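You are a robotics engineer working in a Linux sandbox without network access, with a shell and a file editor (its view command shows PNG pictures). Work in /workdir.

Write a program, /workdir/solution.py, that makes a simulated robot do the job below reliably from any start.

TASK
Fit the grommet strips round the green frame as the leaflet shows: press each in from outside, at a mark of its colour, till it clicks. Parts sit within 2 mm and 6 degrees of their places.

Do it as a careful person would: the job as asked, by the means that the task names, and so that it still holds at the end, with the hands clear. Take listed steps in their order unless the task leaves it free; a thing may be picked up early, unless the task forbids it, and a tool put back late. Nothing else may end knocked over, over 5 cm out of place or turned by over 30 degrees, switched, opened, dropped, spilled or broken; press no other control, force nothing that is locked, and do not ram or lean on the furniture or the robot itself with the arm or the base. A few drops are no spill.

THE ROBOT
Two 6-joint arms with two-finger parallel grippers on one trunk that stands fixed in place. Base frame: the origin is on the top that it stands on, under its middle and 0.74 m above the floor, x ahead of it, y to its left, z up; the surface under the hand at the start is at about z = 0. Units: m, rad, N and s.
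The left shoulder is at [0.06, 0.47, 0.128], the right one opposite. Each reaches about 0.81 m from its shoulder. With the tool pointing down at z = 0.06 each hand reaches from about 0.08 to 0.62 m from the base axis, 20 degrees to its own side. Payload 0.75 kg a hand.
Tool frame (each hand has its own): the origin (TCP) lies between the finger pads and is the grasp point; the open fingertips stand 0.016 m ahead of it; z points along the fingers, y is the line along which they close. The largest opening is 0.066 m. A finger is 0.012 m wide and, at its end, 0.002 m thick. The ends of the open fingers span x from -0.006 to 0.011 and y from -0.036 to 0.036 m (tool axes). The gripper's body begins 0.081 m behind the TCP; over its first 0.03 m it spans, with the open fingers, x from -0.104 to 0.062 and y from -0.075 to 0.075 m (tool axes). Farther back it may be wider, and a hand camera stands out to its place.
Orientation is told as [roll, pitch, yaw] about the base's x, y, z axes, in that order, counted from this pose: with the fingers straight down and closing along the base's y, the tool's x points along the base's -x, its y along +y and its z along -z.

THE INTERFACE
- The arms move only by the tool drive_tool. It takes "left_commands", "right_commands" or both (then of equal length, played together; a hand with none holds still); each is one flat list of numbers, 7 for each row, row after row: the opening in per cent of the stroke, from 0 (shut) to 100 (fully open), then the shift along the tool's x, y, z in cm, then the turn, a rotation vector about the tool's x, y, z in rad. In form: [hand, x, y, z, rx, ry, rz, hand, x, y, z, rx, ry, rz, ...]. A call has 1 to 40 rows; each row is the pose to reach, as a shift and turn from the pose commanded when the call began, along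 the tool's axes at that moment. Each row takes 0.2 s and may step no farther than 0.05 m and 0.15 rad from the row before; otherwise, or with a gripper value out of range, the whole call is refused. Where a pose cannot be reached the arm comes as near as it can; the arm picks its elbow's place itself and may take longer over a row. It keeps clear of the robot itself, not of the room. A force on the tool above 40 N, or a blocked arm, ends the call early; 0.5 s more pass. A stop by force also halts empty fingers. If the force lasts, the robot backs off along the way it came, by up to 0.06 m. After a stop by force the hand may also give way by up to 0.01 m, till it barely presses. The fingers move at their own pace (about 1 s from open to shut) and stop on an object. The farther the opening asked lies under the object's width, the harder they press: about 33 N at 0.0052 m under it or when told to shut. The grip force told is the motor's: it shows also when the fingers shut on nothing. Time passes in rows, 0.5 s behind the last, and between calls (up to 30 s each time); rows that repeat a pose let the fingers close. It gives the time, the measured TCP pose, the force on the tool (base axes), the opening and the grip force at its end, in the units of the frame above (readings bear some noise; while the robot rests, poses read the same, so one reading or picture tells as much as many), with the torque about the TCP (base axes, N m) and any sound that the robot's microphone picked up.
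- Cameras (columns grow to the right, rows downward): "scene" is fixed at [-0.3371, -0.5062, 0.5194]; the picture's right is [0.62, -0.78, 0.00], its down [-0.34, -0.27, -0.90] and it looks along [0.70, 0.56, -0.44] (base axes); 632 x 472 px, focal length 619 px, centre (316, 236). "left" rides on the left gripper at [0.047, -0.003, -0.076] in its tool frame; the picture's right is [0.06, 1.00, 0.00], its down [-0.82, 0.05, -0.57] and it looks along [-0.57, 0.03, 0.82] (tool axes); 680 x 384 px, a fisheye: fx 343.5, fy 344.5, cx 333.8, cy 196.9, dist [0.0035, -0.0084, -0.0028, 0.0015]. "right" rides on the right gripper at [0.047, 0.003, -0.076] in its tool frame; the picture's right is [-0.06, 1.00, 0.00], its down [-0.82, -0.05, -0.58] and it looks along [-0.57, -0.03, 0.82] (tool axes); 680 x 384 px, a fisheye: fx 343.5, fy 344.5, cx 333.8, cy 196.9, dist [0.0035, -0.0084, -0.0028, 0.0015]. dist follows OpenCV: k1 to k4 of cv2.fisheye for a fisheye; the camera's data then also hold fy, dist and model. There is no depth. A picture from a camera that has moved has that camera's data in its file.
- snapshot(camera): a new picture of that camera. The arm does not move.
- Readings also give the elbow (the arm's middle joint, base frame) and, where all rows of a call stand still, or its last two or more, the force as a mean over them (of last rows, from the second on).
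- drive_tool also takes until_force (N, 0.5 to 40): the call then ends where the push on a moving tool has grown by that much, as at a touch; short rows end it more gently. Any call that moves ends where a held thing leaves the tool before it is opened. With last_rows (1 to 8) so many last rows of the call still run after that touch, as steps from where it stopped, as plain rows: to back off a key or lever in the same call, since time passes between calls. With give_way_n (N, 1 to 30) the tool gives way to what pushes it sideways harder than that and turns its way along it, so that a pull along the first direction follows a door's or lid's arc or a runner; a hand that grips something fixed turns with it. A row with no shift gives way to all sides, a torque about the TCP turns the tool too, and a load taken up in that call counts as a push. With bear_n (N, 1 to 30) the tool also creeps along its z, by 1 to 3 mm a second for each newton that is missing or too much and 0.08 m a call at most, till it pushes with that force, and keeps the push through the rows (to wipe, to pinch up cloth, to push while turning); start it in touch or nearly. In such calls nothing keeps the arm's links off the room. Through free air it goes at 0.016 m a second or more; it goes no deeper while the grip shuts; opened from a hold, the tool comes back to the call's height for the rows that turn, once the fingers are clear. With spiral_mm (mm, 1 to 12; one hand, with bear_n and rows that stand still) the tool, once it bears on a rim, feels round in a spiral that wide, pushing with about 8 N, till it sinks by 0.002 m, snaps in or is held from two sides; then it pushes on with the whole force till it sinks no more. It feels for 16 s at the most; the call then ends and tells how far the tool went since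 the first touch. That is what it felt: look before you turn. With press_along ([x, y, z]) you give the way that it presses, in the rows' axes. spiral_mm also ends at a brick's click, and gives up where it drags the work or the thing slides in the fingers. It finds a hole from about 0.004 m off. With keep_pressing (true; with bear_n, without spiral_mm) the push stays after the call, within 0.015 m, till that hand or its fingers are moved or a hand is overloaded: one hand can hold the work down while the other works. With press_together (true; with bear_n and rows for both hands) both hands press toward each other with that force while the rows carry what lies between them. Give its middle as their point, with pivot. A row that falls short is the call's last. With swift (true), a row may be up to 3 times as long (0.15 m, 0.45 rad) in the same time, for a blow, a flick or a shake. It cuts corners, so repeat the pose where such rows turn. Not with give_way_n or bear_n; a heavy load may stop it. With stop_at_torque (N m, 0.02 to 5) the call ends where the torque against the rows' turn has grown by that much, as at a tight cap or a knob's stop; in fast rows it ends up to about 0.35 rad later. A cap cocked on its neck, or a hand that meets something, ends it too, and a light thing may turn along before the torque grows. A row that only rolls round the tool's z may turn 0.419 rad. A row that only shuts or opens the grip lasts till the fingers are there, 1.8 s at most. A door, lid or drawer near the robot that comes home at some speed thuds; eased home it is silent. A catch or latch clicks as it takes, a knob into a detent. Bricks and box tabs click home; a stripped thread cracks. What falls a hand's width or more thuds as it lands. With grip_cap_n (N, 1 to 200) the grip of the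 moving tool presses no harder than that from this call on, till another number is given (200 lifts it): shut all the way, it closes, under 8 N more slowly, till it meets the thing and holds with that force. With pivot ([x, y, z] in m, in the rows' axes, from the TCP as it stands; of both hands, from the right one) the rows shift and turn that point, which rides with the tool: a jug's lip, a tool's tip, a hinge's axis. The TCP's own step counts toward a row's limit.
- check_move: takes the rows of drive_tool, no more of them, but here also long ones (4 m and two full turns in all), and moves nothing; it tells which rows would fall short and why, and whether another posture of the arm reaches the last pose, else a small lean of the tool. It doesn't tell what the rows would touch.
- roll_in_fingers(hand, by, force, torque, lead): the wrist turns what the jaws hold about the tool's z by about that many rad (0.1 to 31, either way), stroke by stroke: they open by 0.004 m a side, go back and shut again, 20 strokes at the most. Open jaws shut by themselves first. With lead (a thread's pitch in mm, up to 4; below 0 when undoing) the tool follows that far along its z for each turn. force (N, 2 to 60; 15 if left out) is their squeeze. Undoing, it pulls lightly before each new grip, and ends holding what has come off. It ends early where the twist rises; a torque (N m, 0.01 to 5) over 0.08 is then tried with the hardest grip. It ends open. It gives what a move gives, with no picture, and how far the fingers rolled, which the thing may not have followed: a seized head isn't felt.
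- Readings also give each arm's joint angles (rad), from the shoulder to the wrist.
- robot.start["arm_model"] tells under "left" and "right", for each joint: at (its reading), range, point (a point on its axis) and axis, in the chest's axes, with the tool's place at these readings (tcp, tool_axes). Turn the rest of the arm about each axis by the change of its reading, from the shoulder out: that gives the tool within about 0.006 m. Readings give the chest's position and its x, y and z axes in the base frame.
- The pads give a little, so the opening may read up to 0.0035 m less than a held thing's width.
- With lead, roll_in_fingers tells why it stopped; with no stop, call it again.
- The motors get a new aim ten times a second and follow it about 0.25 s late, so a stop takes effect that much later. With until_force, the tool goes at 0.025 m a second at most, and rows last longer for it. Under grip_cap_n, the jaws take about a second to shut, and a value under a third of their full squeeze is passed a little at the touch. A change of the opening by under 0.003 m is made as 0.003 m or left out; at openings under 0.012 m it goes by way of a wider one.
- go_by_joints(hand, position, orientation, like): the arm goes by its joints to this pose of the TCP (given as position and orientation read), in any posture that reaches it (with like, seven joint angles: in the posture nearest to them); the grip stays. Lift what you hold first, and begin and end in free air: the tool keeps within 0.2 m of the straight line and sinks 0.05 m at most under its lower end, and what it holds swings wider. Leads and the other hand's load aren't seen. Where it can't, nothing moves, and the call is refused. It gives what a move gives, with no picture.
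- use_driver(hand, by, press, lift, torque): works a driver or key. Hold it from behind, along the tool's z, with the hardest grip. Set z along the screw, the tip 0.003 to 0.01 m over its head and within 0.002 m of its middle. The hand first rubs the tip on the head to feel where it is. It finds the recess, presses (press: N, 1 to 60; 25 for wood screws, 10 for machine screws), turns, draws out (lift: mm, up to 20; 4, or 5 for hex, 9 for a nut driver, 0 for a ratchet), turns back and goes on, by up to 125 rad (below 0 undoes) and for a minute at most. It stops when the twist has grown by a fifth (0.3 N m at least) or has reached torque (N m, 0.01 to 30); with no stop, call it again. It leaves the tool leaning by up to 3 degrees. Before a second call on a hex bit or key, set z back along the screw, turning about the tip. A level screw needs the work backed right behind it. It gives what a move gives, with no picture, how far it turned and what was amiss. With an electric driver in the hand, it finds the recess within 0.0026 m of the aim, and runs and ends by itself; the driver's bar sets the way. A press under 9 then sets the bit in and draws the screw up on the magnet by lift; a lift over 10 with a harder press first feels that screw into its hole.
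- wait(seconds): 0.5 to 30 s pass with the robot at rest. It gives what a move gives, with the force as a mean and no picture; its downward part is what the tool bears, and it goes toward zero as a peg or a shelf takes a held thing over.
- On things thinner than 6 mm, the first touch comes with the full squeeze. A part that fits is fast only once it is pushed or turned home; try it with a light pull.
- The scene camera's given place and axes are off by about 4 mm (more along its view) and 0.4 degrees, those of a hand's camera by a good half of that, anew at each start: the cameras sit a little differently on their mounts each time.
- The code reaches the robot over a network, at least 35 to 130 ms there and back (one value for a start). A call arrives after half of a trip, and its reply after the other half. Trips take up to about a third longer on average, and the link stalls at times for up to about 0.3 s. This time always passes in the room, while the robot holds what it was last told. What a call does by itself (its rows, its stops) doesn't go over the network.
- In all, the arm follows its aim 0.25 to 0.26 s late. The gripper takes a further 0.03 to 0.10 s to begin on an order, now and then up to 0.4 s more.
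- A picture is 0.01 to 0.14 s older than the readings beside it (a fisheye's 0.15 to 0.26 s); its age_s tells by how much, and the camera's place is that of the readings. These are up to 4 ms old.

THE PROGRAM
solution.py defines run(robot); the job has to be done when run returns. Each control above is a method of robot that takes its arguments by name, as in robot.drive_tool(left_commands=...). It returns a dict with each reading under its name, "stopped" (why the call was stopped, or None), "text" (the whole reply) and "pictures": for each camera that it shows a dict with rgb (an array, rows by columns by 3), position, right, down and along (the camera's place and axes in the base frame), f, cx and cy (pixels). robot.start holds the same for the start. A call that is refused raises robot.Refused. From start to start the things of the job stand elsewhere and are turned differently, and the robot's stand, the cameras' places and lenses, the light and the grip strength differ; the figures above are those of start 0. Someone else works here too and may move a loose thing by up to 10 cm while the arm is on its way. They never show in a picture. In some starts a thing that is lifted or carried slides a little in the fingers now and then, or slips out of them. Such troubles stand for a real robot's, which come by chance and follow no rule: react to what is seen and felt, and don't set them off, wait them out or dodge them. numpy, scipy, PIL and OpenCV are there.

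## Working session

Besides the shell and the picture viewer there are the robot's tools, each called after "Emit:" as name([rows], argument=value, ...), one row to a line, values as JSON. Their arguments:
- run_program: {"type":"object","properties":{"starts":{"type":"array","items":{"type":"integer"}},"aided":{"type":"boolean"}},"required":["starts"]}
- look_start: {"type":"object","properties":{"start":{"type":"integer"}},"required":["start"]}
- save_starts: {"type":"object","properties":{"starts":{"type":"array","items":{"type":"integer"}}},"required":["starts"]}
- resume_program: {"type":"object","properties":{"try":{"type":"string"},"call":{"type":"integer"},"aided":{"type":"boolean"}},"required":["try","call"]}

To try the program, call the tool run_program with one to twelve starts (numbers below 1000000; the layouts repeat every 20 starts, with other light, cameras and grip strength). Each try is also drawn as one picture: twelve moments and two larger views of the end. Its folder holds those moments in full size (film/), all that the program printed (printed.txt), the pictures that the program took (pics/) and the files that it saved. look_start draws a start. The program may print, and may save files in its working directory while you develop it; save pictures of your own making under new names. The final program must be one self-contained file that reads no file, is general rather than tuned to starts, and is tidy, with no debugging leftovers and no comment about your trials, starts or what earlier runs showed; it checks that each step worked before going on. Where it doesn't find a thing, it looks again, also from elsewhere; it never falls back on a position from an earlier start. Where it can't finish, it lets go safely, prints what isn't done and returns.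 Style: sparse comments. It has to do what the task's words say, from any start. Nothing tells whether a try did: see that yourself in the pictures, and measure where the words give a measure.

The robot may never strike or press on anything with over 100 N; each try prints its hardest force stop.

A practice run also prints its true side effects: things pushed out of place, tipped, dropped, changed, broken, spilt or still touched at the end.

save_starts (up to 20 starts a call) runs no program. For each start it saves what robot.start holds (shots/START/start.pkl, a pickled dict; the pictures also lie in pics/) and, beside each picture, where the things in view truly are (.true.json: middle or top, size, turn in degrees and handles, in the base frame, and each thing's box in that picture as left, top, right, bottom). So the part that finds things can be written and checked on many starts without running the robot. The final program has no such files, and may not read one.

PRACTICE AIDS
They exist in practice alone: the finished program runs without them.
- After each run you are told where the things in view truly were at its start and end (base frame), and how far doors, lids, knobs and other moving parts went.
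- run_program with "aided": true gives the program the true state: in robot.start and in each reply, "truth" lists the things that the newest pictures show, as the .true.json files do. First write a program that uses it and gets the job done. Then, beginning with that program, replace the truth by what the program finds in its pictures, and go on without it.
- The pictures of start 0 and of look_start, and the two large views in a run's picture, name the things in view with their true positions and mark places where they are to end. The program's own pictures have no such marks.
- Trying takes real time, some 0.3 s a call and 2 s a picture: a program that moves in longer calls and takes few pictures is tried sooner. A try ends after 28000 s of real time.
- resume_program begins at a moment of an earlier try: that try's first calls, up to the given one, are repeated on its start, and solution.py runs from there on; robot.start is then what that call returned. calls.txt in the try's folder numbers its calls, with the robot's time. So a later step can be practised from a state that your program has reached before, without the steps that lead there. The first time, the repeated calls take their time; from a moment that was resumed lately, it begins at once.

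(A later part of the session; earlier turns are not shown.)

```bash
cd /workdir; cat src/e_job.py
```

```text
# ---------------------------------------------------------------- grips

def hand_points():
    """Points on the fingers (before they open), the gripper's body and the camera."""
    fingers = [(x, side * (2 + 0.45 * h), -h) for h in np.arange(0, 97, 8.0) for side in (1, -1)
               for x in np.linspace(-5 - 0.37 * h, 5 + 0.21 * h, 4)]
    body = [(x, y, z) for x in np.linspace(-107, 59, 12) for y in np.linspace(-75, 75, 11) for z in (-97, -127)]
    camera = [(x, y, z) for x, z in ((35, -95), (55, -80), (75, -105)) for y in (-20, 0, 20)]
    return np.array(fingers), np.array(body + camera, float)


FINGERS, BODY = hand_points()


def racket_distance(points):
    """Least distance of points, in the frame's axes, from its head, its shaft and the vise."""
    x, y, z = points.T
    return min(RING.distance(points).min() - 5, np.where(y > 120, np.hypot(x, z) - 5, 99).min(),
               np.max([np.abs(x) - 50, np.abs(y - 220) - 40, z - 15], 0).min())


def grip_in_strip(kind, lean):
    """The fingertips on an upright strip's ends, so far back that they stay off the frame."""
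    R = downward(0, lean)
    z = -2.6 + 2 * TIP_HALF_WIDTH * max(0.0, np.sin(-lean))
    corner = np.array([SHAPE[kind].sag - 1.0 - (HALF_HEIGHT - z) * np.tan(FRONT_SLOPE + lean), 0, z])
    return pose(corner + TIP_HALF_WIDTH * R[:, 0], R)


def attitude(strip):
    """Heading of the strip, and how far its pegs point below that."""
    ahead = unit(np.cross(strip[:3, 1], Z))
    return angle_about(Z, X, ahead), np.arctan2(-strip[2, 0], strip[:3, 0] @ ahead)


def both_ways_up(strip):
    return sorted((strip, strip @ pose(R=turned(0, 0, np.pi))), key=lambda T: abs(attitude(T)[1]))


def underside(strip, kind):
    return apply(strip, SHAPE[kind].corners)[:, 2].min()


def fingertip_corners(tip):
    return apply(tip, np.outer([-1, 1], X) * TIP_HALF_WIDTH)


def low_corner_at(point, R):
    """The hand's pose with the lower corner of its fingertips at the point."""
    return pose(point + TIP_HALF_WIDTH * R[:, 0] * (1 if R[2, 0] > 0 else -1), R)


def grip_on(strip, kind, lean):
    """The hand's pose on a resting strip; the lean is counted from the strip's own upright."""
    floor = underside(strip, kind)
    if abs(attitude(strip)[1]) >= 0.7:
        middle = apply(strip, X * (SHAPE[kind].sag - THICKNESS / 2))
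        return low_corner_at(np.r_[middle[:2], floor + 0.5], strip[:3, :3] @ downward(0, lean))
    tip = strip @ grip_in_strip(kind, lean)
    return shifted(tip, Z * max(0.0, floor + 2.0 - fingertip_corners(tip)[:, 2].min()))


def pinch_in_seat(kind, R, height):
    """The fingers astride frame and strip, with a corner between two pegs, whose tips stand out."""
    toward_high_corner = np.sign(R[1, 0]) * (1 if R[2, 0] > 0 else -1)
    return low_corner_at(np.array([1.2, -toward_high_corner * (1.3 + kind % 2 * PITCH / 2), height]), R)


def lean_of(held):
    """The hand's lean against a strip, from the strip's pose in the hand."""
    return np.arctan2(-held[2, 0], -held[2, 2])


def finger_lead(held, kind):
    """How far the fingers' front edges stand ahead of the strip's inner face, at its top."""
    corner = fingertip_corners(inverse(held))[0]
    slope = np.tan(FRONT_SLOPE + np.clip(lean_of(held), -1, 1))
    return corner[0] + (HALF_HEIGHT - corner[2]) * slope - SHAPE[kind].sag


def well_held(held, kind, leeway=0.0):
    return (fingertip_corners(inverse(held))[:, 2].min() < 1.5 + leeway
            and -2.7 - leeway < finger_lead(held, kind) < 0.7 + leeway)


# ---------------------------------------------------------------- the job

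class Strip:
    """A loose strip; the higher its rank, the surer it is there and the sooner it is taken."""

    def __init__(self, kind, where, rank):
        self.kind, self.pose, self.rank = kind, where, rank
        self.span = 2 * HALF_LENGTH[kind]

    def points(self):
        return apply(self.pose, SHAPE[self.kind].corners)


class Job:
    LEANS = (-0.15, -0.25, -0.05, 0.05, 0.15, 0.22, 0.29, 0.36, 0.43, 0.5)
    NUDGES = ((0, 0), (0, 0), (0, 0.7), (0, -0.7), (0, 1.4), (0, -1.4), (0.7, 0), (-0.7, 0))

    def __init__(self, robot):
        self.belief = Belief()
        self.left, self.right = self.arms = [Arm(robot, side, self.belief) for side in ("left", "right")]
        self.loose, self.board, self.entered = [], [], []
        self.knows_frame = False

    def use(self, arm):
        for other in self.arms:
            if other is not arm:
                other.park()

    def seat(self, k):
        return self.belief.frame() @ RING.seat(k)

    # Room round the hand.

    def room(self, tip, opening, fingers=True):
        """Distance from the frame, its vise, the leaflet behind it, the robot's stand and the table."""
        spread_out = FINGERS + np.outer(np.sign(FINGERS[:, 1]), Y) * opening / 2
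        body = apply(tip, BODY)
        world = np.vstack([body, apply(tip, spread_out)]) if fingers else body
        local = apply(inverse(self.belief.frame()), world)
        x, y, z = local.T
        return min(racket_distance(local),
                   np.maximum(205 + 0.45 * z - x, -300 - y).min(),
                   np.hypot(world[:, 0], world[:, 1]).min() - 55,
                   body[:, 2].min() - 15)

    def can_descend(self, arm, tip, opening, margin=6):
        heights = np.arange(0, Arm.TRAVEL_HEIGHT - tip[2, 3], 16)
        return (all(arm.solve(shifted(tip, Z * h), 0.1) is not None for h in heights[[0, -1]])
                and all(self.room(shifted(tip, Z * h), opening) > margin for h in heights))

    def crowded(self, strip, tip, opening):
        """Whether the fingers would meet another loose strip."""
        others = [other.points() for other in self.loose if other is not strip]
        x, y, z = apply(inverse(tip), np.vstack(others + [np.zeros((0, 3))])).T
        return ((np.abs(x) < 7 - 0.37 * z) & (np.abs(y) < opening / 2 + 5 - 0.45 * z)).any()

    # Looking.

    def look(self, arm, need_frame=False):
        """Takes a picture and learns from it what it shows of the frame and of a held strip."""
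        picture, camera = arm.picture()
        if arm.load:
            self.see_held(arm, picture)
        if not self.see_frame(arm, picture, camera, need_frame) and need_frame:
            self.knows_frame = False
            raise Trouble("the frame is not seen where it was")
        return picture, camera()

    def see_frame(self, arm, picture, camera, insist):
        def view(state):
            return inverse(camera(state)) @ self.belief.frame(state)

        guess = view(self.belief.state)
        hidden = np.zeros_like(picture.fingers)
        for kind, k in self.entered:
            picture.draw_strip(hidden, guess @ RING.seat(k) @ pose(-X), kind)
        if arm.load:
            picture.draw_strip(hidden, arm.tip_in_camera @ arm.held, arm.load.kind)
        hidden = cv2.dilate(hidden, np.ones((7, 7))) | picture.fingers
        if frame_edges(picture, hidden, guess, 2)[4].sum() < (10 if insist else 70):
            return False
        slope = self.belief.slope(view)
        for slack in (0, 4) if insist else (0,):
            fit = frame_fit(picture, hidden, guess, slope @ self.belief.loosened(slack) @ slope.T, slack > 0)
            if fit and (fit.share > 0.8 or slack or not insist):
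                self.belief.loosen_frame(slack)
                self.belief.absorb(view, slope, fit)
                return True
        return False

    def see_held(self, arm, picture):
        kind, guess = arm.load.kind, arm.tip_in_camera @ arm.gripped
        fit = Fit(picture, guess, spread(1.0, 0.5, 1.0, 0.015, 0.04, 0.015),
                  lambda T, reach: strip_edges(picture, kind, True, T, reach), (4, 3, 2, 2))
        if fit.share < 0.7:
            seeds = [guess @ pose(R=turned(0, pitch)) for pitch in np.arange(-0.6, 0.61, 0.15)]
            fits = strip_fits(picture, kind, seeds, 22, lambda T: spread(1.5, 0.5, 1.5, 0.015, 0.08, 0.015), True)
            slid = max(fits, key=lambda r: r[0] + 0.35 * r[1].share)[1]
            if slid.share > fit.share + 0.15:
                fit, arm.gripped = slid, inverse(arm.tip_in_camera) @ slid.pose
        if fit.share < 0.4:
            raise Trouble("the strip is not seen between the fingers")
        arm.held = inverse(arm.tip_in_camera) @ fit.pose

    def see_strips(self, picture, camera, kinds, least=SURE):
        to_frame, found = inverse(self.belief.frame()), []
        for kind in kinds:
            for place in strip_blobs(picture, camera, kind):
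                sight = camera[:3, 3] + np.outer(np.linspace(0, 1, 60), place - camera[:3, 3])
                if racket_distance(apply(to_frame, sight)) > 3:
                    where, likeness = resting_strip(picture, camera, kind, place, np.arange(24) * np.pi / 12, 5)
                    if likeness > least and self.on_open_table(where[:3, 3]):
                        found.append(Strip(kind, where, likeness))
        return found

    def on_open_table(self, place):
        x, y, _ = apply(inverse(self.belief.frame()), place)
        return x < 200 and np.hypot(*place[:2]) > 45 and not (abs(x) < 45 and 180 < y < 260)

    def note(self, strips):
        for strip in strips:
            self.loose = [other for other in self.loose if other.kind != strip.kind
                          or np.linalg.norm((other.pose - strip.pose)[:2, 3]) > 16] + [strip]

    def view_from(self, arm, x, y, z, yaw):
        self.use(arm)
        arm.travel(pose([x, y, z], downward(yaw)))

    def find_frame(self):
        views = [(self.left, 320, 110, 0), (self.left, 260, 200, -0.5), (self.right, 320, -90, 0.8),
                 (self.left, 400, 200, -0.5), (self.right, 340, -250, 0)]
        for arm, x, y, yaw in views:
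            arm.opening = STROKE
            self.view_from(arm, x, y, 235, yaw)
            picture, camera = arm.picture()
            frame = search_frame(picture, camera())
            if frame is not None:
                self.belief.place_frame(frame)
                self.knows_frame = self.see_frame(arm, picture, camera, True)
                if self.knows_frame:
                    return
        raise Trouble("the frame was not found")

    def learn_arm(self, arm, places):
        """Looks at the frame from over these places, so that the arm's errors become known."""
        self.use(arm)
        seen = 0
        for k, height in places:
            seat = self.seat(k)
            arm.travel(seat @ pose([-10, 0, height], downward(0, -0.15)))
            picture, camera = arm.picture()
            seen += self.see_frame(arm, picture, camera, False)
        if seen < 2 or not arm.knows_fingertips:
            raise Trouble(f"the {arm.side} camera does not make out the frame and the fingers")

    def survey(self, kinds, enough, least=SURE):
        """Looks the table over, view by view, until enough strips are known."""
        left, right = self.arms
        views = [(right, 250, -230, 0), (right, 370, -230, 0), (right, 190, -90, 0.3), (right, 350, -70, 0.3),
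                 (right, 300, -90, 1.6), (right, 190, -250, -0.5), (right, 330, -380, 0), (right, 470, -300, 0),
                 (left, 290, 110, -0.3), (left, 390, 130, -0.3), (left, 170, 120, -0.3), (left, 330, 230, -1.6),
                 (left, 220, 200, -1.6), (left, 400, 260, -0.8), (left, 220, 260, 0.3), (left, 330, 130, 1.2)]
        for arm, x, y, yaw in views:
            self.view_from(arm, x, y, 150, yaw)
            self.note(self.see_strips(*self.look(arm), kinds, least))
            if sum(strip.kind in kinds for strip in self.loose) >= enough:
                return

    # Planning.

    def insertion_fits(self, arm, held, k, spare):
        poses = [self.seat(k) @ pose([x, 0, z]) @ inverse(held) for x, z in ((-26, 26), (-26, 0), (0, 0))]
        return all(arm.solve(T, spare) is not None and self.room(T, 0, False) > 0 for T in poses)

    def ways_to_insert(self, kind, k):
        """Arms and leans that serve this place, the best first."""
        ways = [(abs(lean + 0.15) + 0.35 * (arm is self.left), arm, lean) for arm in self.arms for lean in self.LEANS
                if self.insertion_fits(arm, inverse(grip_in_strip(kind, lean)), k, 0.12)]
        if not ways:
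            raise Trouble("no arm reaches the place")
        return [way[1:] for way in sorted(ways, key=lambda way: way[0])]

    def plan_grip(self, strip, ways):
        """An arm, the strip's way up and a lean to take it by its ends: one of the ways if it can be."""
        turns = [T for T in both_ways_up(strip.pose) if abs(attitude(T)[1]) < 2.1]
        direct = [(arm, turns[0], lean) for arm, lean in ways if abs(lean + attitude(turns[0])[1]) < 0.7]
        others = [(arm, T, lean - attitude(T)[1]) for arm in self.arms[::-1] for T in turns
                  for lean in np.arange(-0.75, 0.56, 0.1)]
        for arm, T, lean in direct + sorted(others, key=lambda other: abs(other[2] + 0.15)):
            tip = grip_on(T, strip.kind, lean)
            if self.can_descend(arm, tip, strip.span + 14) and not self.crowded(strip, tip, strip.span + 14):
                return arm, T, lean
        return None

    def plan_rescue(self, strip):
        """The arm, pose and opening with the most room to take the strip anyhow, along the fingers."""
        points = strip.points()
        middle = np.r_[(points.max(0) + points.min(0))[:2] / 2, points[:, 2].min() + 1.5]
        options = []
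        for yaw, lean in itertools.product(np.arange(16) * np.pi / 8, (0, -0.3, 0.3, -0.55, 0.55, -0.75, 0.7)):
            R = downward(yaw, lean)
            tip = shifted(low_corner_at(middle, R), -R[:, 0] * [1, 1, 0] * 2.5 * np.sign(R[2, 0] - 1e-9))
            opening = np.ptp(points @ R[:, 1]) + 14
            room = min(self.room(tip @ pose(-Z * back), opening) for back in range(0, 71, 14))
            merit = min(room, 10) - 3 * abs(lean) - 6 * self.crowded(strip, tip, opening) - opening / 20
            options += [(merit, arm, tip, opening) for arm in self.arms if room > 0]
        for _, arm, tip, opening in sorted(options, key=lambda option: -option[0]):
            if arm.solve(tip, 0.08) is not None and self.can_descend(arm, tip @ pose(-Z * 70), opening, 3):
                return arm, tip, opening
        raise Trouble("the strip lies where no hand can take it")

    def free_spots(self):
        """Places on the bare table that both arms reach, the roomiest first."""
        spots = np.array([(x, y, 0.0) for x in range(110, 470, 15) for y in range(-140, 120, 15)])
        local = apply(inverse(self.belief.frame()), spots)
        taken = np.array(self.board + [strip.pose[:3, 3] for strip in self.loose] + [np.zeros(3)])
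        free = [np.hypot(*local.T[:2]) - 120, np.hypot(*spots.T[:2]) - 110, 100 - local[:, 0],
                np.linalg.norm(spots[:, None] - taken, axis=2).min(1) - 35]
        free += [(575 - np.hypot(*(spots - arm.chain.shoulder).T[:2])) * 2 for arm in self.arms]
        return spots[np.argsort(-np.min(free, 0))[:25]]

    def plan_relay(self, arm, ways):
        """A pose on the bare table where this arm can leave its strip and the inserting arm take it."""
        kind, opening = arm.load.kind, arm.load.span + 14
        pitch = np.clip(lean_of(arm.held), -0.75, 0.5) - lean_of(arm.held)
        choices = list(itertools.product(self.free_spots(), sorted(np.arange(-6, 6) * np.pi / 6, key=abs)))
        for margin, (taker, lean) in itertools.product((14, 6), ways[:3] + [(arm, -0.15)]):
            for spot, yaw in choices:
                down = pose(spot, turned(yaw, pitch))
                down = shifted(down, -Z * underside(down, kind))
                upright = pose(spot + Z * HALF_HEIGHT, turned(yaw))
                if (self.can_descend(taker, grip_on(upright, kind, lean), opening, margin)
                        and self.can_descend(arm, down @ inverse(arm.held), opening, margin)):
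                    return down, upright
        raise Trouble("there is no free spot to put the strip down")

    def plan_pinch(self, kind, k):
        ways = [(abs(abs(lean) - 0.4) + 0.06 * (lean > 0) + 0.25 * arm.parked, arm, yaw, lean) for arm in self.arms
                for yaw in (np.pi / 2, -np.pi / 2) for lean in np.arange(-0.5, 0.51, 0.1)]
        for _, arm, yaw, lean in sorted(ways, key=lambda way: way[0]):
            poses = [self.seat(k) @ pinch_in_seat(kind, downward(yaw, lean), z) for z in (-2, 26)]
            if all(arm.solve(T, 0.1) is not None and self.room(T, 0, False) > 5 for T in poses):
                return arm, downward(yaw, lean), 3.4 - 4.5 * abs(lean)
        raise Trouble("no arm reaches over the strip")

    # Handling.

    def spot_again(self, arm, strip):
        """The strip's pose from a new picture, or None if it does not lie about as expected."""
        headings = attitude(strip.pose)[0] + np.array([-0.15, 0, 0.15])
        where, likeness = resting_strip(*self.look(arm), strip.kind, strip.pose[:3, 3], headings, 30)
        return where if likeness > SURE else None

    def search_round(self, arm, kind, place):
        """Looks down on the table round a place where a strip has gone missing."""
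        known = [strip.pose[:2, 3] for strip in self.loose if strip.kind == kind]
        for yaw, back in ((0, 0), (0, 70), (0, -70), (1.5, 0), (-1.5, 0)):
            heading = yaw + angle_about(Z, X, place - arm.chain.shoulder)
            self.view_from(arm, *(place - turned(heading) @ X * (20 + back))[:2], 135, heading)
            found = [strip for strip in self.see_strips(*self.look(arm), [kind])
                     if all(np.linalg.norm(strip.pose[:2, 3] - other) > 16 for other in known)]
            self.note(found)
            for strip in found:
                strip.rank += 0.5
            if found:
                return

    def pick(self, strip, ways):
        """Takes the strip by its ends, unless it turns out to lie otherwise than planned."""
        plan = self.plan_grip(strip, ways) if strip.rank > SURE else None
        if plan is None:
            return self.rescue(strip)
        arm, strip.pose, lean = plan
        self.use(arm)

        def grip(up):
            return shifted(grip_on(strip.pose, strip.kind, lean), Z * up)

        arm.opening = strip.span + 14
        arm.travel(grip(30))
        approach = Approach(arm, grip(15), grip(0))
        approach.come(grip(18))
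        planned = strip.pose
        for _ in range(3):
            where = self.spot_again(arm, strip)
            if where is None:
                self.loose.remove(strip)
                return self.search_round(arm, strip.kind, strip.pose[:3, 3])
            strip.pose = where
            if np.linalg.norm(to_vector(inverse(planned) @ where) / [14, 14, 14, 0.25, 0.25, 0.25]) > 1:
                return
            near = approach.miss(grip(15)) < 5
            approach.settle(grip(15), 1.0)
            if near:
                break
        if approach.advance(grip(0)) > 1.2:
            approach.insist(grip(0))
        arm.grip(0)
        if not arm.grips(strip):
            arm.grip(strip.span + 14)
            return
        self.loose.remove(strip)
        held = inverse(arm.tip()) @ strip.pose
        arm.load = strip
        arm.held = arm.gripped = pose(held[:3, 3] * [1, 0, 1], downward(0, lean_of(held)).T)
        arm.lift(strip.pose[2, 3] + 25)
        self.look(arm)

    def rescue(self, strip):
        """Takes a strip that lies awkwardly anyhow, and moves it to the bare table."""
        self.loose.remove(strip)
        arm, tip, opening = self.plan_rescue(strip)
        floor = underside(strip.pose, strip.kind)
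        self.use(arm)
        arm.opening = opening
        arm.travel(tip @ pose(-Z * 70))
        arm.follow([arm.near(tip @ pose(-Z * back)) for back in (50, 32)])
        approach = Approach(arm, tip @ pose(-Z * 18), tip)
        approach.settle(tip @ pose(-Z * 20), 1.5)
        where = self.spot_again(arm, strip)
        moved = np.zeros(3) if where is None else (where - strip.pose)[:3, 3]
        tip = shifted(tip, moved * (np.linalg.norm(moved) < 14))
        approach.settle(tip @ pose(-Z * 18), 1.5)
        approach.advance(tip)
        arm.grip(0)
        arm.follow([arm.near(tip @ pose(-Z * back)) for back in (15, 30, 50, 70)], step=12.0)
        place = strip.pose[:3, 3]
        if arm.width() > 1.5:
            lean = np.arcsin(tip[2, 0])
            place, tip = self.plan_drop(arm, lean, tip[2, 3] - floor - moved[2])
            arm.travel(shifted(tip, Z * 25))
            approach = Approach(arm, shifted(tip, Z * 12), tip)
            approach.come(shifted(tip, Z * 16))
            approach.advance(tip)
        arm.grip(opening)
        self.search_round(arm, strip.kind, place)

    def plan_drop(self, arm, lean, height):
        for spot, yaw in itertools.product(self.free_spots(), sorted(np.arange(-6, 6) * np.pi / 6, key=abs)):
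            tip = pose(spot + Z * height, downward(yaw, lean))
            if self.can_descend(arm, tip, 50):
                return spot, tip
        raise Trouble("there is no free spot to put the strip down")

    def put_down(self, arm, ways):
        strip = arm.load
        down, upright = self.plan_relay(arm, ways)
        arm.travel(shifted(down @ inverse(arm.held), Z * 28))
        with contextlib.suppress(Trouble):
            self.look(arm)
        tip = down @ inverse(arm.held)
        approach = Approach(arm, shifted(tip, Z * 12), tip)
        approach.come(shifted(tip, Z * 18))
        approach.advance(shifted(tip, Z * -2.0))
        arm.load, strip.pose, strip.rank = None, upright, 2.0
        self.note([strip])
        arm.grip(strip.span + 14)
        arm.lift(40)

    def fetch(self, kind, k):
        """Gets a strip into a hand, held so that it can go in at the place; gives that arm."""
        ways = self.ways_to_insert(kind, k)
        for _ in range(14):
            arm = next((arm for arm in self.arms if arm.load), None)
            if arm is None:
                for least in (SURE, DOUBTFUL):
                    if not any(strip.kind == kind for strip in self.loose):
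                        self.survey([kind], 1, least)
                strips = [strip for strip in self.loose if strip.kind == kind]
                if not strips:
                    raise Missing(f"no loose {COLOUR[kind]} strip was found")
                self.pick(max(strips, key=lambda strip: strip.rank), ways)
            elif arm.load.kind == kind and well_held(arm.held, kind) and self.insertion_fits(arm, arm.held, k, 0.04):
                return arm
            else:
                self.put_down(arm, ways)
        raise Trouble("the strip could not be taken in a good grip")

    def insert(self, arm, k):
        """Slides the pegs into their holes and lets go."""
        kind = arm.load.kind

        def hand(x, y=0.0, z=0.0):
            return self.seat(k) @ pose([x, y, z]) @ inverse(arm.held)

        self.left.clicked = self.right.clicked = False
        arm.travel(hand(-26, 0, 26))
        self.look(arm, True)
        arm.follow([arm.reach(hand(-26))])
        approach = Approach(arm, hand(-13), hand(-2))
        approach.come(hand(-18))
        for nudge in self.NUDGES:
            for _ in range(4):
                aimed = hand(-13, *nudge)
                approach.come(aimed)
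                self.look(arm, True)
                if not well_held(arm.held, kind, 1.0):
                    raise Trouble("the strip has slid in the fingers")
                pegs = apply(arm.held, SHAPE[kind].tips)
                if approach.miss(hand(-13, *nudge), pegs) < 1.0 and approach.miss(aimed, pegs) < 1.2:
                    break
            if self.push_in(approach, lambda x: hand(x, *nudge)) < 3.3:
                opening, arm.load = arm.load.span + 8, None
                self.entered.append((kind, k))
                arm.grip(opening)
                here, out = arm.tip(), -self.seat(k)[:3, 0]
                arm.follow([arm.near(shifted(here, out * a + Z * b)) for a, b in ((6, 3), (12, 22))], step=8.0)
                return
            approach.come(hand(-16))
        raise Trouble("the pegs did not find their holes")

    def push_in(self, approach, hand):
        """Pushes lightly, so as not to shift the jig, and gives the gap that is left."""
        gap = approach.advance(hand(-6)) + 6
        for rise in (0, 0.7, -0.7):
            if 7.2 < gap < 9.6:
                gap = approach.press(hand(-7), 5, rise) + 7
        if gap < 7.2:
            gap = approach.press(hand(-0.5), 2) + 0.5
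            for rise in (0, -0.5, 0.5):
                if gap > 2.6:
                    gap = approach.press(hand(-1), 5, rise) + 1
        approach.press(hand(-gap), 0)
        self.belief.loosen_frame(0.4)
        return gap

    def press_home(self, kind, k):
        """Squeezes the strip against the frame from outside until it clicks."""
        arm, R, height = self.plan_pinch(kind, k)
        self.use(arm)

        def hand(z):
            return self.seat(k) @ pinch_in_seat(kind, R, z)

        arm.opening, empty = 32, 0
        arm.travel(hand(26), FRAME_HEIGHT + 30 if np.hypot(*(arm.tip() - hand(0))[:2, 3]) < 45 else Arm.TRAVEL_HEIGHT)
        for _ in range(6):
            if self.left.clicked or self.right.clicked:
                return
            approach = Approach(arm, hand(14), hand(0))
            approach.come(hand(17))
            self.look(arm, True)
            approach.settle(hand(15), 1.0)
            if approach.advance(hand(height)) > 0.9:
                approach.insist(hand(height))
            arm.grip(0)
            width = arm.width()
            arm.grip(32)
            self.belief.loosen_frame(0.7)
            arm.lift(FRAME_HEIGHT + 24)
            # A wide grip has borne on the pegs' tips, a narrow one has slipped off or found no strip.
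            height += 0.8 if width > 12 else -1.5
            empty += width < 9.3
            if empty == 2 and not arm.clicked:
                self.entered.remove((kind, k))
                self.search_round(arm, kind, self.seat(k)[:3, 3])
                raise Trouble("the strip has fallen out of its holes")
        if not arm.clicked:
            raise Trouble("the strip did not click")

    def clear_hands(self, ways):
        """Backs off, puts down what is held, and looks for a strip that has left the fingers."""
        for arm in self.arms:
            here = arm.tip()
            local = apply(inverse(self.belief.frame()), here[None, :3, 3])
            if RING.distance(local)[0] < 22 and arm.load:
                arm.follow([arm.near(shifted(here, -(here @ arm.held)[:3, 0] * 16))], step=6.0)
            elif not arm.load and arm.opening == 0:
                arm.grip(max(arm.width() + 12, 32))
            if local[0, 2] < -20 and racket_distance(local * [1, 1, 0]) < 30:
                arm.follow([arm.near(here @ pose(-Z * back)) for back in (20, 45, 70)], step=12.0)
            arm.lift(Arm.TRAVEL_HEIGHT)
            if arm.load:
                arm.grip(0)
                if arm.width() > 1.5:
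                    self.put_down(arm, ways)
                else:
                    kind, arm.load, arm.opening = arm.load.kind, None, STROKE
                    self.search_round(arm, kind, here[:3, 3])

    def fit_strip(self, kind, k):
        for _ in range(8):
            try:
                if not self.knows_frame:
                    self.find_frame()
                if (kind, k) not in self.entered:
                    self.insert(self.fetch(kind, k), k)
                self.press_home(kind, k)
                return True
            except Trouble as trouble:
                print(f"The {COLOUR[kind]} strip for hole {k}: {trouble}.")
                if isinstance(trouble, Missing):
                    return False
            for _ in range(3):
                with contextlib.suppress(Trouble):
                    self.clear_hands(self.ways_to_insert(kind, k))
                    break
        return False

    def prepare(self):
        self.find_frame()
        self.learn_arm(self.left, ((-17.5, 110), (-23, 60), (-4, 60), (12.5, 60)))
        self.learn_arm(self.right, ((-29, 110), (35, 60), (-23, 60)))
        self.survey(list(COLOUR), len(RING.mark_arcs))
        self.board = [strip.pose[:3, 3] for strip in self.loose]

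    def finish(self):
        with contextlib.suppress(Trouble):
            self.clear_hands([])
        for arm in self.arms:
            with contextlib.suppress(Trouble):
                arm.park()


def run(robot):
    job, done = Job(robot), []
    for _ in range(3):
        try:
            job.prepare()
        except Trouble as trouble:
            print(f"Getting ready: {trouble}.")
        else:
            done = [place for place in PLACES if job.fit_strip(*place)]
            break
    job.finish()
    for kind, k in PLACES:
        if (kind, k) not in done:
            print(f"Not done: the {COLOUR[kind]} strip at hole {k}.")
```

```bash
cd /workdir; cat src/a_geometry.py src/c_chain.py src/d_arm.py
```

```text
"""Fits the grommet strips round the racket frame. Lengths are in mm, angles in rad."""

import contextlib
import itertools

import cv2
import numpy as np
from scipy import linalg, ndimage

RED, YELLOW, BLACK = 2, 3, 4  # a kind of strip goes by its number of pegs
COLOUR = {RED: "red", YELLOW: "yellow", BLACK: "black"}
# The leaflet's order. A place is counted in holes from the throat, plus on the far side.
PLACES = ([(BLACK, k) for k in (23, 29, 35, -35, -29, -23)]
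          + [(YELLOW, k) for k in (17.5, 12.5, -17.5, -12.5)]
          + [(RED, k) for k in (8, 4, -8, -4)])

PITCH = 9.416
FRAME_HEIGHT = 85.0
HALF_LENGTH = {RED: 8.51, YELLOW: 13.33, BLACK: 17.92}
HALF_HEIGHT, THICKNESS, BEND = 5.0, 4.0, 0.0087
PEG_LENGTH, PEG_RADIUS = 9.6, 1.58
UPRIGHT, ON_PEGS, ON_BACK = 0.0, 0.405, -np.pi / 2

STROKE = 66.0
TIP_HALF_WIDTH, FRONT_SLOPE = 4.9, 0.349
X, Y, Z = np.eye(3)


class Trouble(Exception):
    """A step did not work."""


class Missing(Trouble):
    """A strip is nowhere to be seen."""


# ---------------------------------------------------------------- geometry

def rotation(vector):
    return cv2.Rodrigues(np.asarray(vector, float))[0]


def rotation_vector(R):
    w = np.array([R[2, 1] - R[1, 2], R[0, 2] - R[2, 0], R[1, 0] - R[0, 1]]) / 2
    size = np.linalg.norm(w) + 1e-15
    return w / size * np.arctan2(size, (np.trace(R) - 1) / 2)


def pose(position=(0, 0, 0), R=np.eye(3)):
    T = np.eye(4)
    T[:3, :3], T[:3, 3] = R, position
    return T


def from_vector(v):
    return pose(v[:3], rotation(v[3:]))


def to_vector(T):
    return np.r_[T[:3, 3], rotation_vector(T[:3, :3])]


def inverse(T):
    return pose(-T[:3, :3].T @ T[:3, 3], T[:3, :3].T)


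def apply(T, points):
    return points @ T[:3, :3].T + T[:3, 3]


def shifted(T, by):
    return pose(T[:3, 3] + by, T[:3, :3])


def unit(v):
    return v / (np.linalg.norm(v, axis=-1, keepdims=True) + 1e-12)


def orthonormal(columns):
    u, _, v = np.linalg.svd(np.array(columns, float).T)
    return u @ v


def turned(yaw, pitch=0.0, roll=0.0):
    return rotation(Z * yaw) @ rotation(Y * pitch) @ rotation(X * roll)


def downward(yaw, lean=0.0, roll=0.0):
    """Axes of a hand that points down; a lean below zero tips it to its camera's side."""
    return turned(yaw, lean, roll) @ np.diag([-1.0, 1.0, -1.0])


def angle_about(axis, a, b):
    a, b = a - axis * (a @ axis), b - axis * (b @ axis)
    return np.arctan2(axis @ np.cross(a, b), a @ b)


def wrap(angle):
    return (angle + np.pi) % (2 * np.pi) - np.pi


# ---------------------------------------------------------------- the parts

class Ring:
    """The frame's head, about its middle, y toward the throat; `arc` runs from the throat."""

    half_width, half_height, roundness = 3.295, 4.818, 2.72
    mark_height, mark_half_width = 5.53, 1.77
    mark_arcs = np.array([k * PITCH for _, k in PLACES])
    mark_halves = np.array([{RED: 6.43, YELLOW: 11.22, BLACK: 15.93}[n] for n, _ in PLACES])
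    eyelet_arcs = np.array([(k + i - (n - 1) / 2) * PITCH for n, k in PLACES for i in range(n)])
    eyelet_depth = 3.15

    def __init__(self):
        bearing = np.linspace(-np.pi, np.pi, 2001)
        r = self.radius(bearing)
        self.line = np.c_[r * np.sin(bearing), r * np.cos(bearing), 0 * r]
        length = np.r_[0, np.cumsum(np.linalg.norm(np.diff(self.line, axis=0), axis=1))]
        self.arcs = length - length[1000]
        self.tangents = unit(np.gradient(self.line, axis=0))
        self.half_round = self.arcs[-1]

    @staticmethod
    def radius(bearing):
        terms = (113.351, 7.462, -0.719, -0.127, -0.093)
        return sum(c * np.cos(2 * i * bearing) for i, c in enumerate(terms))

    def at(self, arc):
        """Centre line, tangent and outward normal."""
        centre, tangent = (np.stack([np.interp(arc, self.arcs, c) for c in table.T], -1)
                           for table in (self.line, self.tangents))
        return centre, tangent, np.cross(Z, tangent)

    def outline(self, arc, side, eye):
        centre, _, out = self.at(arc)
        view = centre - eye
        a = -view[:, 2] * side * self.half_width
        b = (view * out).sum(1) * side * self.half_height
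        power = self.roundness / (self.roundness - 1)
        norm = (np.abs(a) ** power + np.abs(b) ** power) ** (1 / power)
        a, b = (np.sign(v) * np.abs(v / norm) ** (power - 1) for v in (a, b))
        return centre + a[:, None] * out * self.half_width + np.outer(b, Z) * self.half_height

    def seat(self, k):
        """Pose of a strip that is home at place k."""
        centre, _, out = self.at(k * PITCH)
        out = unit(out)
        return pose(centre + 3.5 * out, np.c_[-out, np.cross(Z, -out), Z])

    def distance(self, points):
        """From the centre line."""
        x, y, z = points.T
        return np.hypot(np.hypot(x, y) - self.radius(np.arctan2(x, y)), z)


class StripShape:
    """A strip about the middle of its inner face, x along the pegs and y along its length."""

    def __init__(self, kind):
        self.half = HALF_LENGTH[kind]
        self.sag = BEND * self.half ** 2 / 2
        y = (np.arange(kind) - (kind - 1) / 2) * PITCH
        self.roots = np.c_[BEND * y * y / 2, y, 0 * y]
        self.tips = self.roots + X * PEG_LENGTH
        self.sections = np.array([[self.plate(u, v, w) for v in (0, 1) for w in (-1, 1)]
                                  for u in np.linspace(-1, 1, 5)])
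        self.corners = np.vstack([self.sections.reshape(-1, 3), self.tips - Z * PEG_RADIUS])
        self.sides = np.array([(self.plate(u, v, w), unit(Y + X * BEND * u * self.half))
                               for u in np.linspace(-0.86, 0.86, 5 * kind)
                               for v in (0, 1) for w in (-1, 1)])
        self.ends = np.array([(self.plate(u, v, w), X) for u in (-1, 1)
                              for v in (0.35, 0.65) for w in (-1, 1)]
                             + [(self.plate(u, v, w), Z) for u in (-1, 1)
                                for v in (0, 1) for w in (-0.6, -0.2, 0.2, 0.6)])

    def plate(self, along, back, up):
        y = along * self.half
        return np.array([BEND * y * y / 2 - back * THICKNESS, y, up * HALF_HEIGHT])

    def peg_rims(self, eye, angles):
        """Points and tangents on the outline of the pegs' round ends."""
        centre = self.tips - X * PEG_RADIUS
        view = unit(centre - eye)
        across = unit(np.cross(view, X))[:, None]
        ahead = np.cross(across, view[:, None])
        sin, cos = np.sin(angles)[None, :, None], np.cos(angles)[None, :, None]
        return centre[:, None] + PEG_RADIUS * (across * sin + ahead * cos), across * cos - ahead * sin

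    def pieces(self, eye):
        """Point sets whose convex hulls make up the strip as seen from the eye."""
        rims = self.peg_rims(eye, np.linspace(-np.pi, np.pi, 12, endpoint=False))[0]
        shanks = rims[:, [3, 9]] - X * (PEG_LENGTH - PEG_RADIUS)
        return (np.concatenate([self.sections[:-1], self.sections[1:]], 1),
                np.concatenate([rims, shanks], 1))

    def edges(self, eye, with_ends):
        """Points and tangents of all edges that may lie on the outline."""
        rims, tangents = self.peg_rims(eye, np.array([-np.pi / 2, np.pi / 2, -0.8, -0.3, 0.3, 0.8]))
        shanks = (rims[:, :2, None] - np.outer(np.linspace(0.4, 7.2, 7), X)).reshape(-1, 3)
        plate = np.vstack([self.sides, self.ends]) if with_ends else self.sides
        return (np.vstack([plate[:, 0], rims[:, 2:].reshape(-1, 3), shanks]),
                np.vstack([plate[:, 1], tangents[:, 2:].reshape(-1, 3), np.tile(X, (len(shanks), 1))]))


RING = Ring()
SHAPE = {kind: StripShape(kind) for kind in COLOUR}


# ---------------------------------------------------------------- kinematics

class Chain:
    """Waist, shoulder, elbow and a wrist whose three axes meet."""

    joints = [0, 1, 3, 4, 5, 6]

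    def __init__(self, start, side):
        model = start["arm_model"][side]
        chest = pose(np.array(start["chest position"]) * 1000, orthonormal(start["chest axes"]))
        self.home = np.array(model["at"])[self.joints]
        self.limits = np.array(model["range"])[self.joints]
        self.points = apply(chest, np.array(model["point"])[self.joints] * 1000)
        self.axes = unit(np.array(model["axis"])[self.joints]) @ chest[:3, :3].T
        self.tool = chest @ pose(np.array(model["tcp"]) * 1000, orthonormal(model["tool_axes"]))
        self.shoulder, self.elbow, self.wrist = self.points[[1, 2, 4]]
        self.wrist_in_tool = apply(inverse(self.tool), self.wrist)
        self.straight = self.home[2] - angle_about(self.axes[2], self.elbow - self.shoulder, self.wrist - self.elbow)

    def links(self, q):
        T, links = np.eye(4), []
        for axis, point, angle in zip(self.axes, self.points, q - self.home):
            R = rotation(axis * angle)
            T = T @ pose(point - R @ point, R)
            links.append(T)
        return links

    def forward(self, q):
        return self.links(q)[-1] @ self.tool

    def inverse(self, T):
        return self.closed_form(T @ inverse(self.forward(self.closed_form(T))) @ T)

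    def closed_form(self, T):
        a, change = self.axes, np.zeros(6)
        wrist = apply(T, self.wrist_in_tool) - self.shoulder
        upper, fore = self.elbow - self.shoulder, self.wrist - self.elbow
        change[0] = angle_about(a[0], upper + fore, wrist)
        bend = angle_about(a[2], upper, fore)
        cos = (wrist @ wrist - upper @ upper - fore @ fore) / (2 * np.linalg.norm(upper) * np.linalg.norm(fore))
        change[2] = np.sign(bend) * np.arccos(np.clip(cos, -1, 1)) - bend
        waist, elbow = rotation(a[0] * change[0]), rotation(a[2] * change[2])
        change[1] = angle_about(a[1], upper + elbow @ fore, waist.T @ wrist)
        R = (waist @ rotation(a[1] * change[1]) @ elbow).T @ T[:3, :3] @ self.tool[:3, :3].T
        bend = angle_about(a[4], a[3], a[5])
        change[4] = np.sign(bend) * np.arccos(np.clip(a[3] @ R @ a[5], -1, 1)) - bend
        pitch = rotation(a[4] * change[4])
        change[3] = angle_about(a[3], pitch @ a[5], R @ a[5])
        change[5] = angle_about(a[5], a[4], (rotation(a[3] * change[3]) @ pitch).T @ R @ a[4])
        return wrap(self.home + change)

    def levers(self, q, point):
        """How far the point moves for a turn of each joint."""
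        links = self.links(q)
        return np.array([np.cross(T[:3, :3] @ axis, point - apply(T, centre))
                         for T, axis, centre in zip(links, self.axes, self.points)])

    def moments(self, q):
        """The weight's moment about shoulder and elbow, roughly, in N m."""
        links = self.links(q)
        centres = [apply(links[1], (self.shoulder + self.elbow) / 2), apply(links[2], (self.elbow + self.wrist) / 2),
                   apply(links[5] @ self.tool, -130 * Z)]
        out = np.cross(links[0][:3, :3] @ self.axes[1], Z)
        upper, fore, hand = np.array(centres) @ out
        shoulder, elbow = self.shoulder @ out, apply(links[1], self.elbow) @ out
        return 0.0098 * np.abs([0.8 * upper + 0.7 * fore + hand - 2.5 * shoulder, 0.7 * fore + hand - 1.7 * elbow])


# ---------------------------------------------------------------- the arms

class Belief:
    """Kalman filter on where the frame is and on how each arm differs from its readings."""

    OFFSET, LOCAL, SAG, MOUNT = slice(0, 6), slice(6, 12), slice(12, 14), slice(14, 17)
    LOCAL_SIGMA = np.array([1.2, 1.5, 2.0, 4.0, 4.0, 4.0]) * 1e-3
    FRAME = slice(34, 37)

    def __init__(self):
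        arm = np.r_[0.015, 0.02, 0.025, 0.045, 0.045, 0.045, self.LOCAL_SIGMA, 0.002, 0.002, 1.5, 1.5, 2.5]
        self.state = np.zeros(37)
        self.covariance = spread(*arm, *arm, 0, 0, 0)

    def frame(self, state=None):
        x, y, yaw = (self.state if state is None else state)[self.FRAME]
        return pose([x, y, FRAME_HEIGHT], turned(yaw))

    def place_frame(self, T):
        self.state[self.FRAME] = T[0, 3], T[1, 3], angle_about(Z, X, T[:3, 0])
        self.covariance[self.FRAME] = self.covariance[:, self.FRAME] = 0
        self.loosen_frame(30)

    def loosened(self, mm):
        return self.covariance + linalg.block_diag(np.zeros((34, 34)), spread(mm, mm, mm / 250))

    def loosen_frame(self, mm):
        self.covariance = self.loosened(mm)

    def forget_local(self, first, moved):
        """The part of an arm's error that the model leaves out fades as the arm moves on."""
        keep = 0.97 * np.exp(-np.linalg.norm(moved * [4, 4, 3, 1, 1, 0.7]))
        rows = np.arange(first + self.LOCAL.start, first + self.LOCAL.stop)
        self.state[rows] *= keep
        self.covariance[rows] *= keep
        self.covariance[:, rows] *= keep
        self.covariance[rows, rows] += (1 - keep ** 2) * self.LOCAL_SIGMA ** 2

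    def slope(self, view):
        back = inverse(view(self.state))
        return np.array([to_vector(back @ view(self.state + d)) / 1e-4 for d in np.eye(37) * 1e-4]).T

    def absorb(self, view, slope, fit):
        cross = self.covariance @ slope.T
        prior = slope @ cross
        for _ in range(3):
            self.state = self.state + cross @ np.linalg.solve(prior, to_vector(inverse(view(self.state)) @ fit.pose))
        self.covariance -= cross @ np.linalg.solve(np.eye(6) + fit.information @ prior, fit.information) @ cross.T
        self.covariance = (self.covariance + self.covariance.T) / 2


class Arm:
    """One arm. Goals are true poses of the point midway between the fingertips, in tool axes."""

    TRAVEL_HEIGHT = FRAME_HEIGHT + 45
    TIP = pose([3, 0, 16])
    STIFFNESS = np.array([75, 280, 220, 75, 100, 20]) * 1e3  # of the joints, in N mm for each rad

    def __init__(self, robot, side, belief):
        self.robot, self.side, self.belief = robot, side, belief
        self.first = 0 if side == "left" else 17
        self.chain = Chain(robot.start, side)
        self.reply = robot.start
        self.aim = self.read_tool()
        self.opening = STROKE
        picture = Picture(robot.start["pictures"][side])
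        self.read_mount = inverse(self.aim) @ picture.read_pose
        self.tip_in_camera = inverse(self.read_mount) @ self.TIP
        self.knows_fingertips = False
        self.find_fingertips(picture)
        self.last_looked = self.joints()
        self.load, self.gripped, self.held = None, None, None
        self.parked = False
        self.clicked = False

    def read_tool(self):
        roll, pitch, yaw = self.reply[self.side + "_orientation"]
        return pose(np.array(self.reply[self.side + "_position"]) * 1000, downward(yaw, pitch, roll))

    def joints(self):
        return self.chain.inverse(self.read_tool())

    def width(self):
        return self.reply[self.side + "_gripper_width"] * 1000

    def errors(self, moments, state=None):
        """What has to be added to the joints' readings, and the fingertips' pose on the tool."""
        own = (self.belief.state if state is None else state)[self.first:self.first + 17]
        change = own[Belief.OFFSET] + own[Belief.LOCAL]
        change[1:3] += own[Belief.SAG] * (moments - [7.0, 3.8])
        return change, shifted(self.TIP, own[Belief.MOUNT])

    def tip(self, q=None, moments=None, state=None):
        q = self.joints() if q is None else q
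        change, tip = self.errors(self.chain.moments(q) if moments is None else moments, state)
        return self.chain.forward(q + change) @ tip

    def readings_for(self, goal):
        true = self.chain.inverse(goal @ inverse(self.errors(np.zeros(2))[1]))
        q = true - self.errors(self.chain.moments(true))[0]
        return wrap(true - self.errors(self.chain.moments(q))[0]), true[2]

    def solve(self, goal, spare=0.0):
        """Joint readings that put the fingertips at the goal, or None if no angle is left to spare."""
        q, elbow = self.readings_for(goal)
        room = min((q - self.chain.limits[:, 0]).min(), (self.chain.limits[:, 1] - q).min(),
                   min(q[2], elbow + 0.08) - self.chain.straight - 0.23, 1.6 - abs(q[3]), q[4] - 0.15)
        return q if room > spare + 0.03 else None

    def reach(self, goal):
        q = self.solve(goal)
        if q is None:
            raise Trouble(f"the {self.side} arm cannot reach its goal")
        return q

    def near(self, goal, leeway=8):
        """For a point on the way, which may move toward the shoulder."""
        inward = unit((self.chain.shoulder - goal[:3, 3]) * [1, 1, 0])
        for distance in np.arange(0, leeway + 1, 4):
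            q = self.solve(shifted(goal, inward * distance))
            if q is not None:
                return q
        q = np.clip(self.readings_for(goal)[0], *(self.chain.limits + [0.03, -0.03]).T)
        q[2] = max(q[2], self.chain.straight + 0.2)
        return q

    def play(self, q):
        """How far each joint trails its command for friction."""
        return np.array([4.0, 1.7 * self.chain.moments(q)[0], 5.0, 2.0, 1.2, 4.0]) * 1e-3

    def drive(self, aims, step=30.0, hold=1):
        """Commands the joints through these aims, with at most `step` to a row."""
        q, poses = self.chain.inverse(self.aim), []
        for aim in aims:
            move = to_vector(inverse(self.chain.forward(q)) @ self.chain.forward(aim))
            rows = int(max(np.linalg.norm(move[:3]) / step, np.linalg.norm(move[3:]) / 0.125,
                           np.abs(aim - q).max() / 0.125)) + 1
            poses += [self.chain.forward(q + (aim - q) * (i + 1) / rows) for i in range(rows)]
            q = aim
        self.parked = False
        self.send(poses + poses[-1:] * hold)

    def send(self, poses):
        while poses:
            rows = []
            while poses and len(rows) < 7 * 40:
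                move = to_vector(inverse(self.aim) @ poses[0])
                if np.linalg.norm(move[3:]) > 2.6:
                    break
                rows += [self.opening / STROKE * 100, *move[:3] / 10, *move[3:]]
                last = poses.pop(0)
            try:
                self.reply = self.robot.drive_tool(**{self.side + "_commands": [float(v) for v in rows]})
            except self.robot.Refused as refusal:
                raise Trouble(f"a move was refused ({refusal})") from refusal
            self.aim = self.read_tool() if "out of reach" in self.reply["text"] else last
            self.clicked |= any(word in str(self.reply.get("heard")) for word in ("snap", "click"))
            if self.reply["stopped"]:
                self.aim = self.read_tool()
                raise Trouble(self.reply["stopped"])

    def grip(self, opening):
        self.opening = opening
        self.send([self.aim] * 5)

    def grips(self, strip):
        """Whether the opening fits the strip's length; the pads give a little."""
        return abs(self.width() + 1 - strip.span) < 2.5

    def follow(self, path, trim=0.0, step=30.0):
        """Moves the joints through the path, taking up their play at every turn."""
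        q, sides, aims = self.joints(), np.zeros(6), []
        for goal in path:
            ahead = np.where(np.abs(goal - q) > 1e-3, np.sign(goal - q), sides)
            if (ahead != sides).any():
                aims.append(q + ahead * self.play(q) + trim)
            aims.append(goal + ahead * self.play(goal) + trim)
            q, sides = goal, ahead
        self.drive(aims, step)

    def vertical(self, T, heights):
        """Joint path over the pose; above the frame it may give way toward the shoulder."""
        return [self.near(shifted(T, Z * (z - T[2, 3])), 200 if z > FRAME_HEIGHT + 30 else 8) for z in heights]

    def lift(self, height):
        here = self.tip()
        if here[2, 3] < height - 3:
            self.follow(self.vertical(here, steps(here[2, 3], height)))

    def travel(self, goal, height=TRAVEL_HEIGHT):
        """Up, across and down."""
        here = self.tip()
        start, end = max(height, here[2, 3]), max(height, goal[2, 3])
        up = self.vertical(here, steps(here[2, 3], start))
        down = self.vertical(goal, np.r_[end, steps(end, goal[2, 3])])
        a, b = self.tip(up[-1])[:3, 3], self.tip(down[0])[:3, 3]
        across = []
        for part in steps(0, 1, 1 / (1 + max(np.linalg.norm(b - a) / 60, np.abs(down[0] - up[-1]).max() / 0.5)))[:-1]:
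            q = up[-1] + (down[0] - up[-1]) * part
            straight = self.solve(pose(a + (b - a) * part, self.tip(q)[:3, :3]))
            across.append(straight if straight is not None and np.abs(straight - q).max() < 0.8 else q)
        self.follow(up + across + down)

    def park(self):
        if not self.parked:
            inward = -np.sign(self.chain.shoulder[1])
            self.travel(pose(self.chain.shoulder * [1, 1, 0] + [230, 150 * inward, 190], downward(0.3 * inward)))
            self.parked = True

    def picture(self):
        """A new picture, and the camera's true pose as a function of the belief's state."""
        picture = Picture(self.robot.snapshot(camera=self.side)["pictures"][self.side])
        if not self.knows_fingertips and self.opening == STROKE:
            self.find_fingertips(picture)
        picture.mask_fingers(self.tip_in_camera, self.width())
        q = self.chain.inverse(picture.read_pose @ inverse(self.read_mount))
        self.belief.forget_local(self.first, q - self.last_looked)
        self.last_looked, moments = q, self.chain.moments(q)
        return picture, lambda state=None: self.tip(q, moments, state) @ inverse(self.tip_in_camera)

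    def find_fingertips(self, picture):
        fit = Fit(picture, self.tip_in_camera, spread(3, 3, 3, 0.005, 0.005, 0.005),
                  lambda T, reach: finger_edges(picture, T, reach), (22, 12, 6, 3, 2))
        if fit.share > 0.8:
            self.tip_in_camera, self.knows_fingertips = fit.pose, True


def steps(start, end, size=25.0):
    return np.linspace(start, end, int(abs(end - start) / size) + 2)[1:]


class Approach:
    """Keeps the joints on one side of their play along a short way, and learns how far they fall short."""

    def __init__(self, arm, start, end):
        self.arm, self.way = arm, unit((end - start)[:3, 3])
        q = arm.reach(end)
        run = (q - arm.near(start)) * 10 / np.linalg.norm((end - start)[:3, 3])
        self.sides = np.where(run < 0, -1.0, 1.0)
        self.run = self.sides * np.maximum(np.abs(run), arm.play(q) + 0.003)
        self.trim, self.passes = np.zeros(6), 0

    def learn(self, q, gain):
        self.trim = self.trim + gain * np.clip(q - self.arm.joints(), -0.03, 0.03)

    def come(self, goal):
        """Backs off and comes to the goal again."""
        q = self.arm.reach(goal)
        self.arm.follow([q - self.run, q], self.trim, step=6.0)
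        self.learn(q, (1.0, 0.7, 0.45, 0.35)[min(self.passes, 3)])
        self.passes += 1

    def miss(self, goal, points=np.zeros((1, 3))):
        """How far these points of the hand are off the line of approach; along it counts a quarter."""
        off = apply(self.arm.tip(), points) - apply(goal, points)
        return np.linalg.norm(off - 0.75 * np.outer(off @ self.way, self.way), axis=1).max()

    def settle(self, goal, tolerance):
        for _ in range(4):
            if self.passes and self.miss(goal) < tolerance:
                break
            self.come(goal)

    def advance(self, goal):
        """Goes on to the goal; gives the distance that is left."""
        q = self.arm.reach(goal)
        self.arm.drive([q + self.sides * self.arm.play(q) + self.trim], step=4.0)
        return (goal - self.arm.tip())[:3, 3] @ self.way

    def press(self, goal, force, rise=0.0):
        """Leans on toward the goal with this force along the way, and works up or down by `rise`."""
        arm, raised = self.arm, shifted(goal, Z * rise)
        q = arm.reach(raised)
        sides = np.sign(q - arm.reach(shifted(goal, -self.way * 0.7))) if rise else self.sides
        bent = arm.chain.levers(q, goal[:3, 3]) @ self.way * force / arm.STIFFNESS
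        arm.drive([q + sides * arm.play(q) + self.trim + bent], step=4.0, hold=2)
        return (goal - arm.tip())[:3, 3] @ self.way

    def insist(self, goal):
        self.learn(self.arm.reach(goal), 1.0)
        return self.advance(goal)
```

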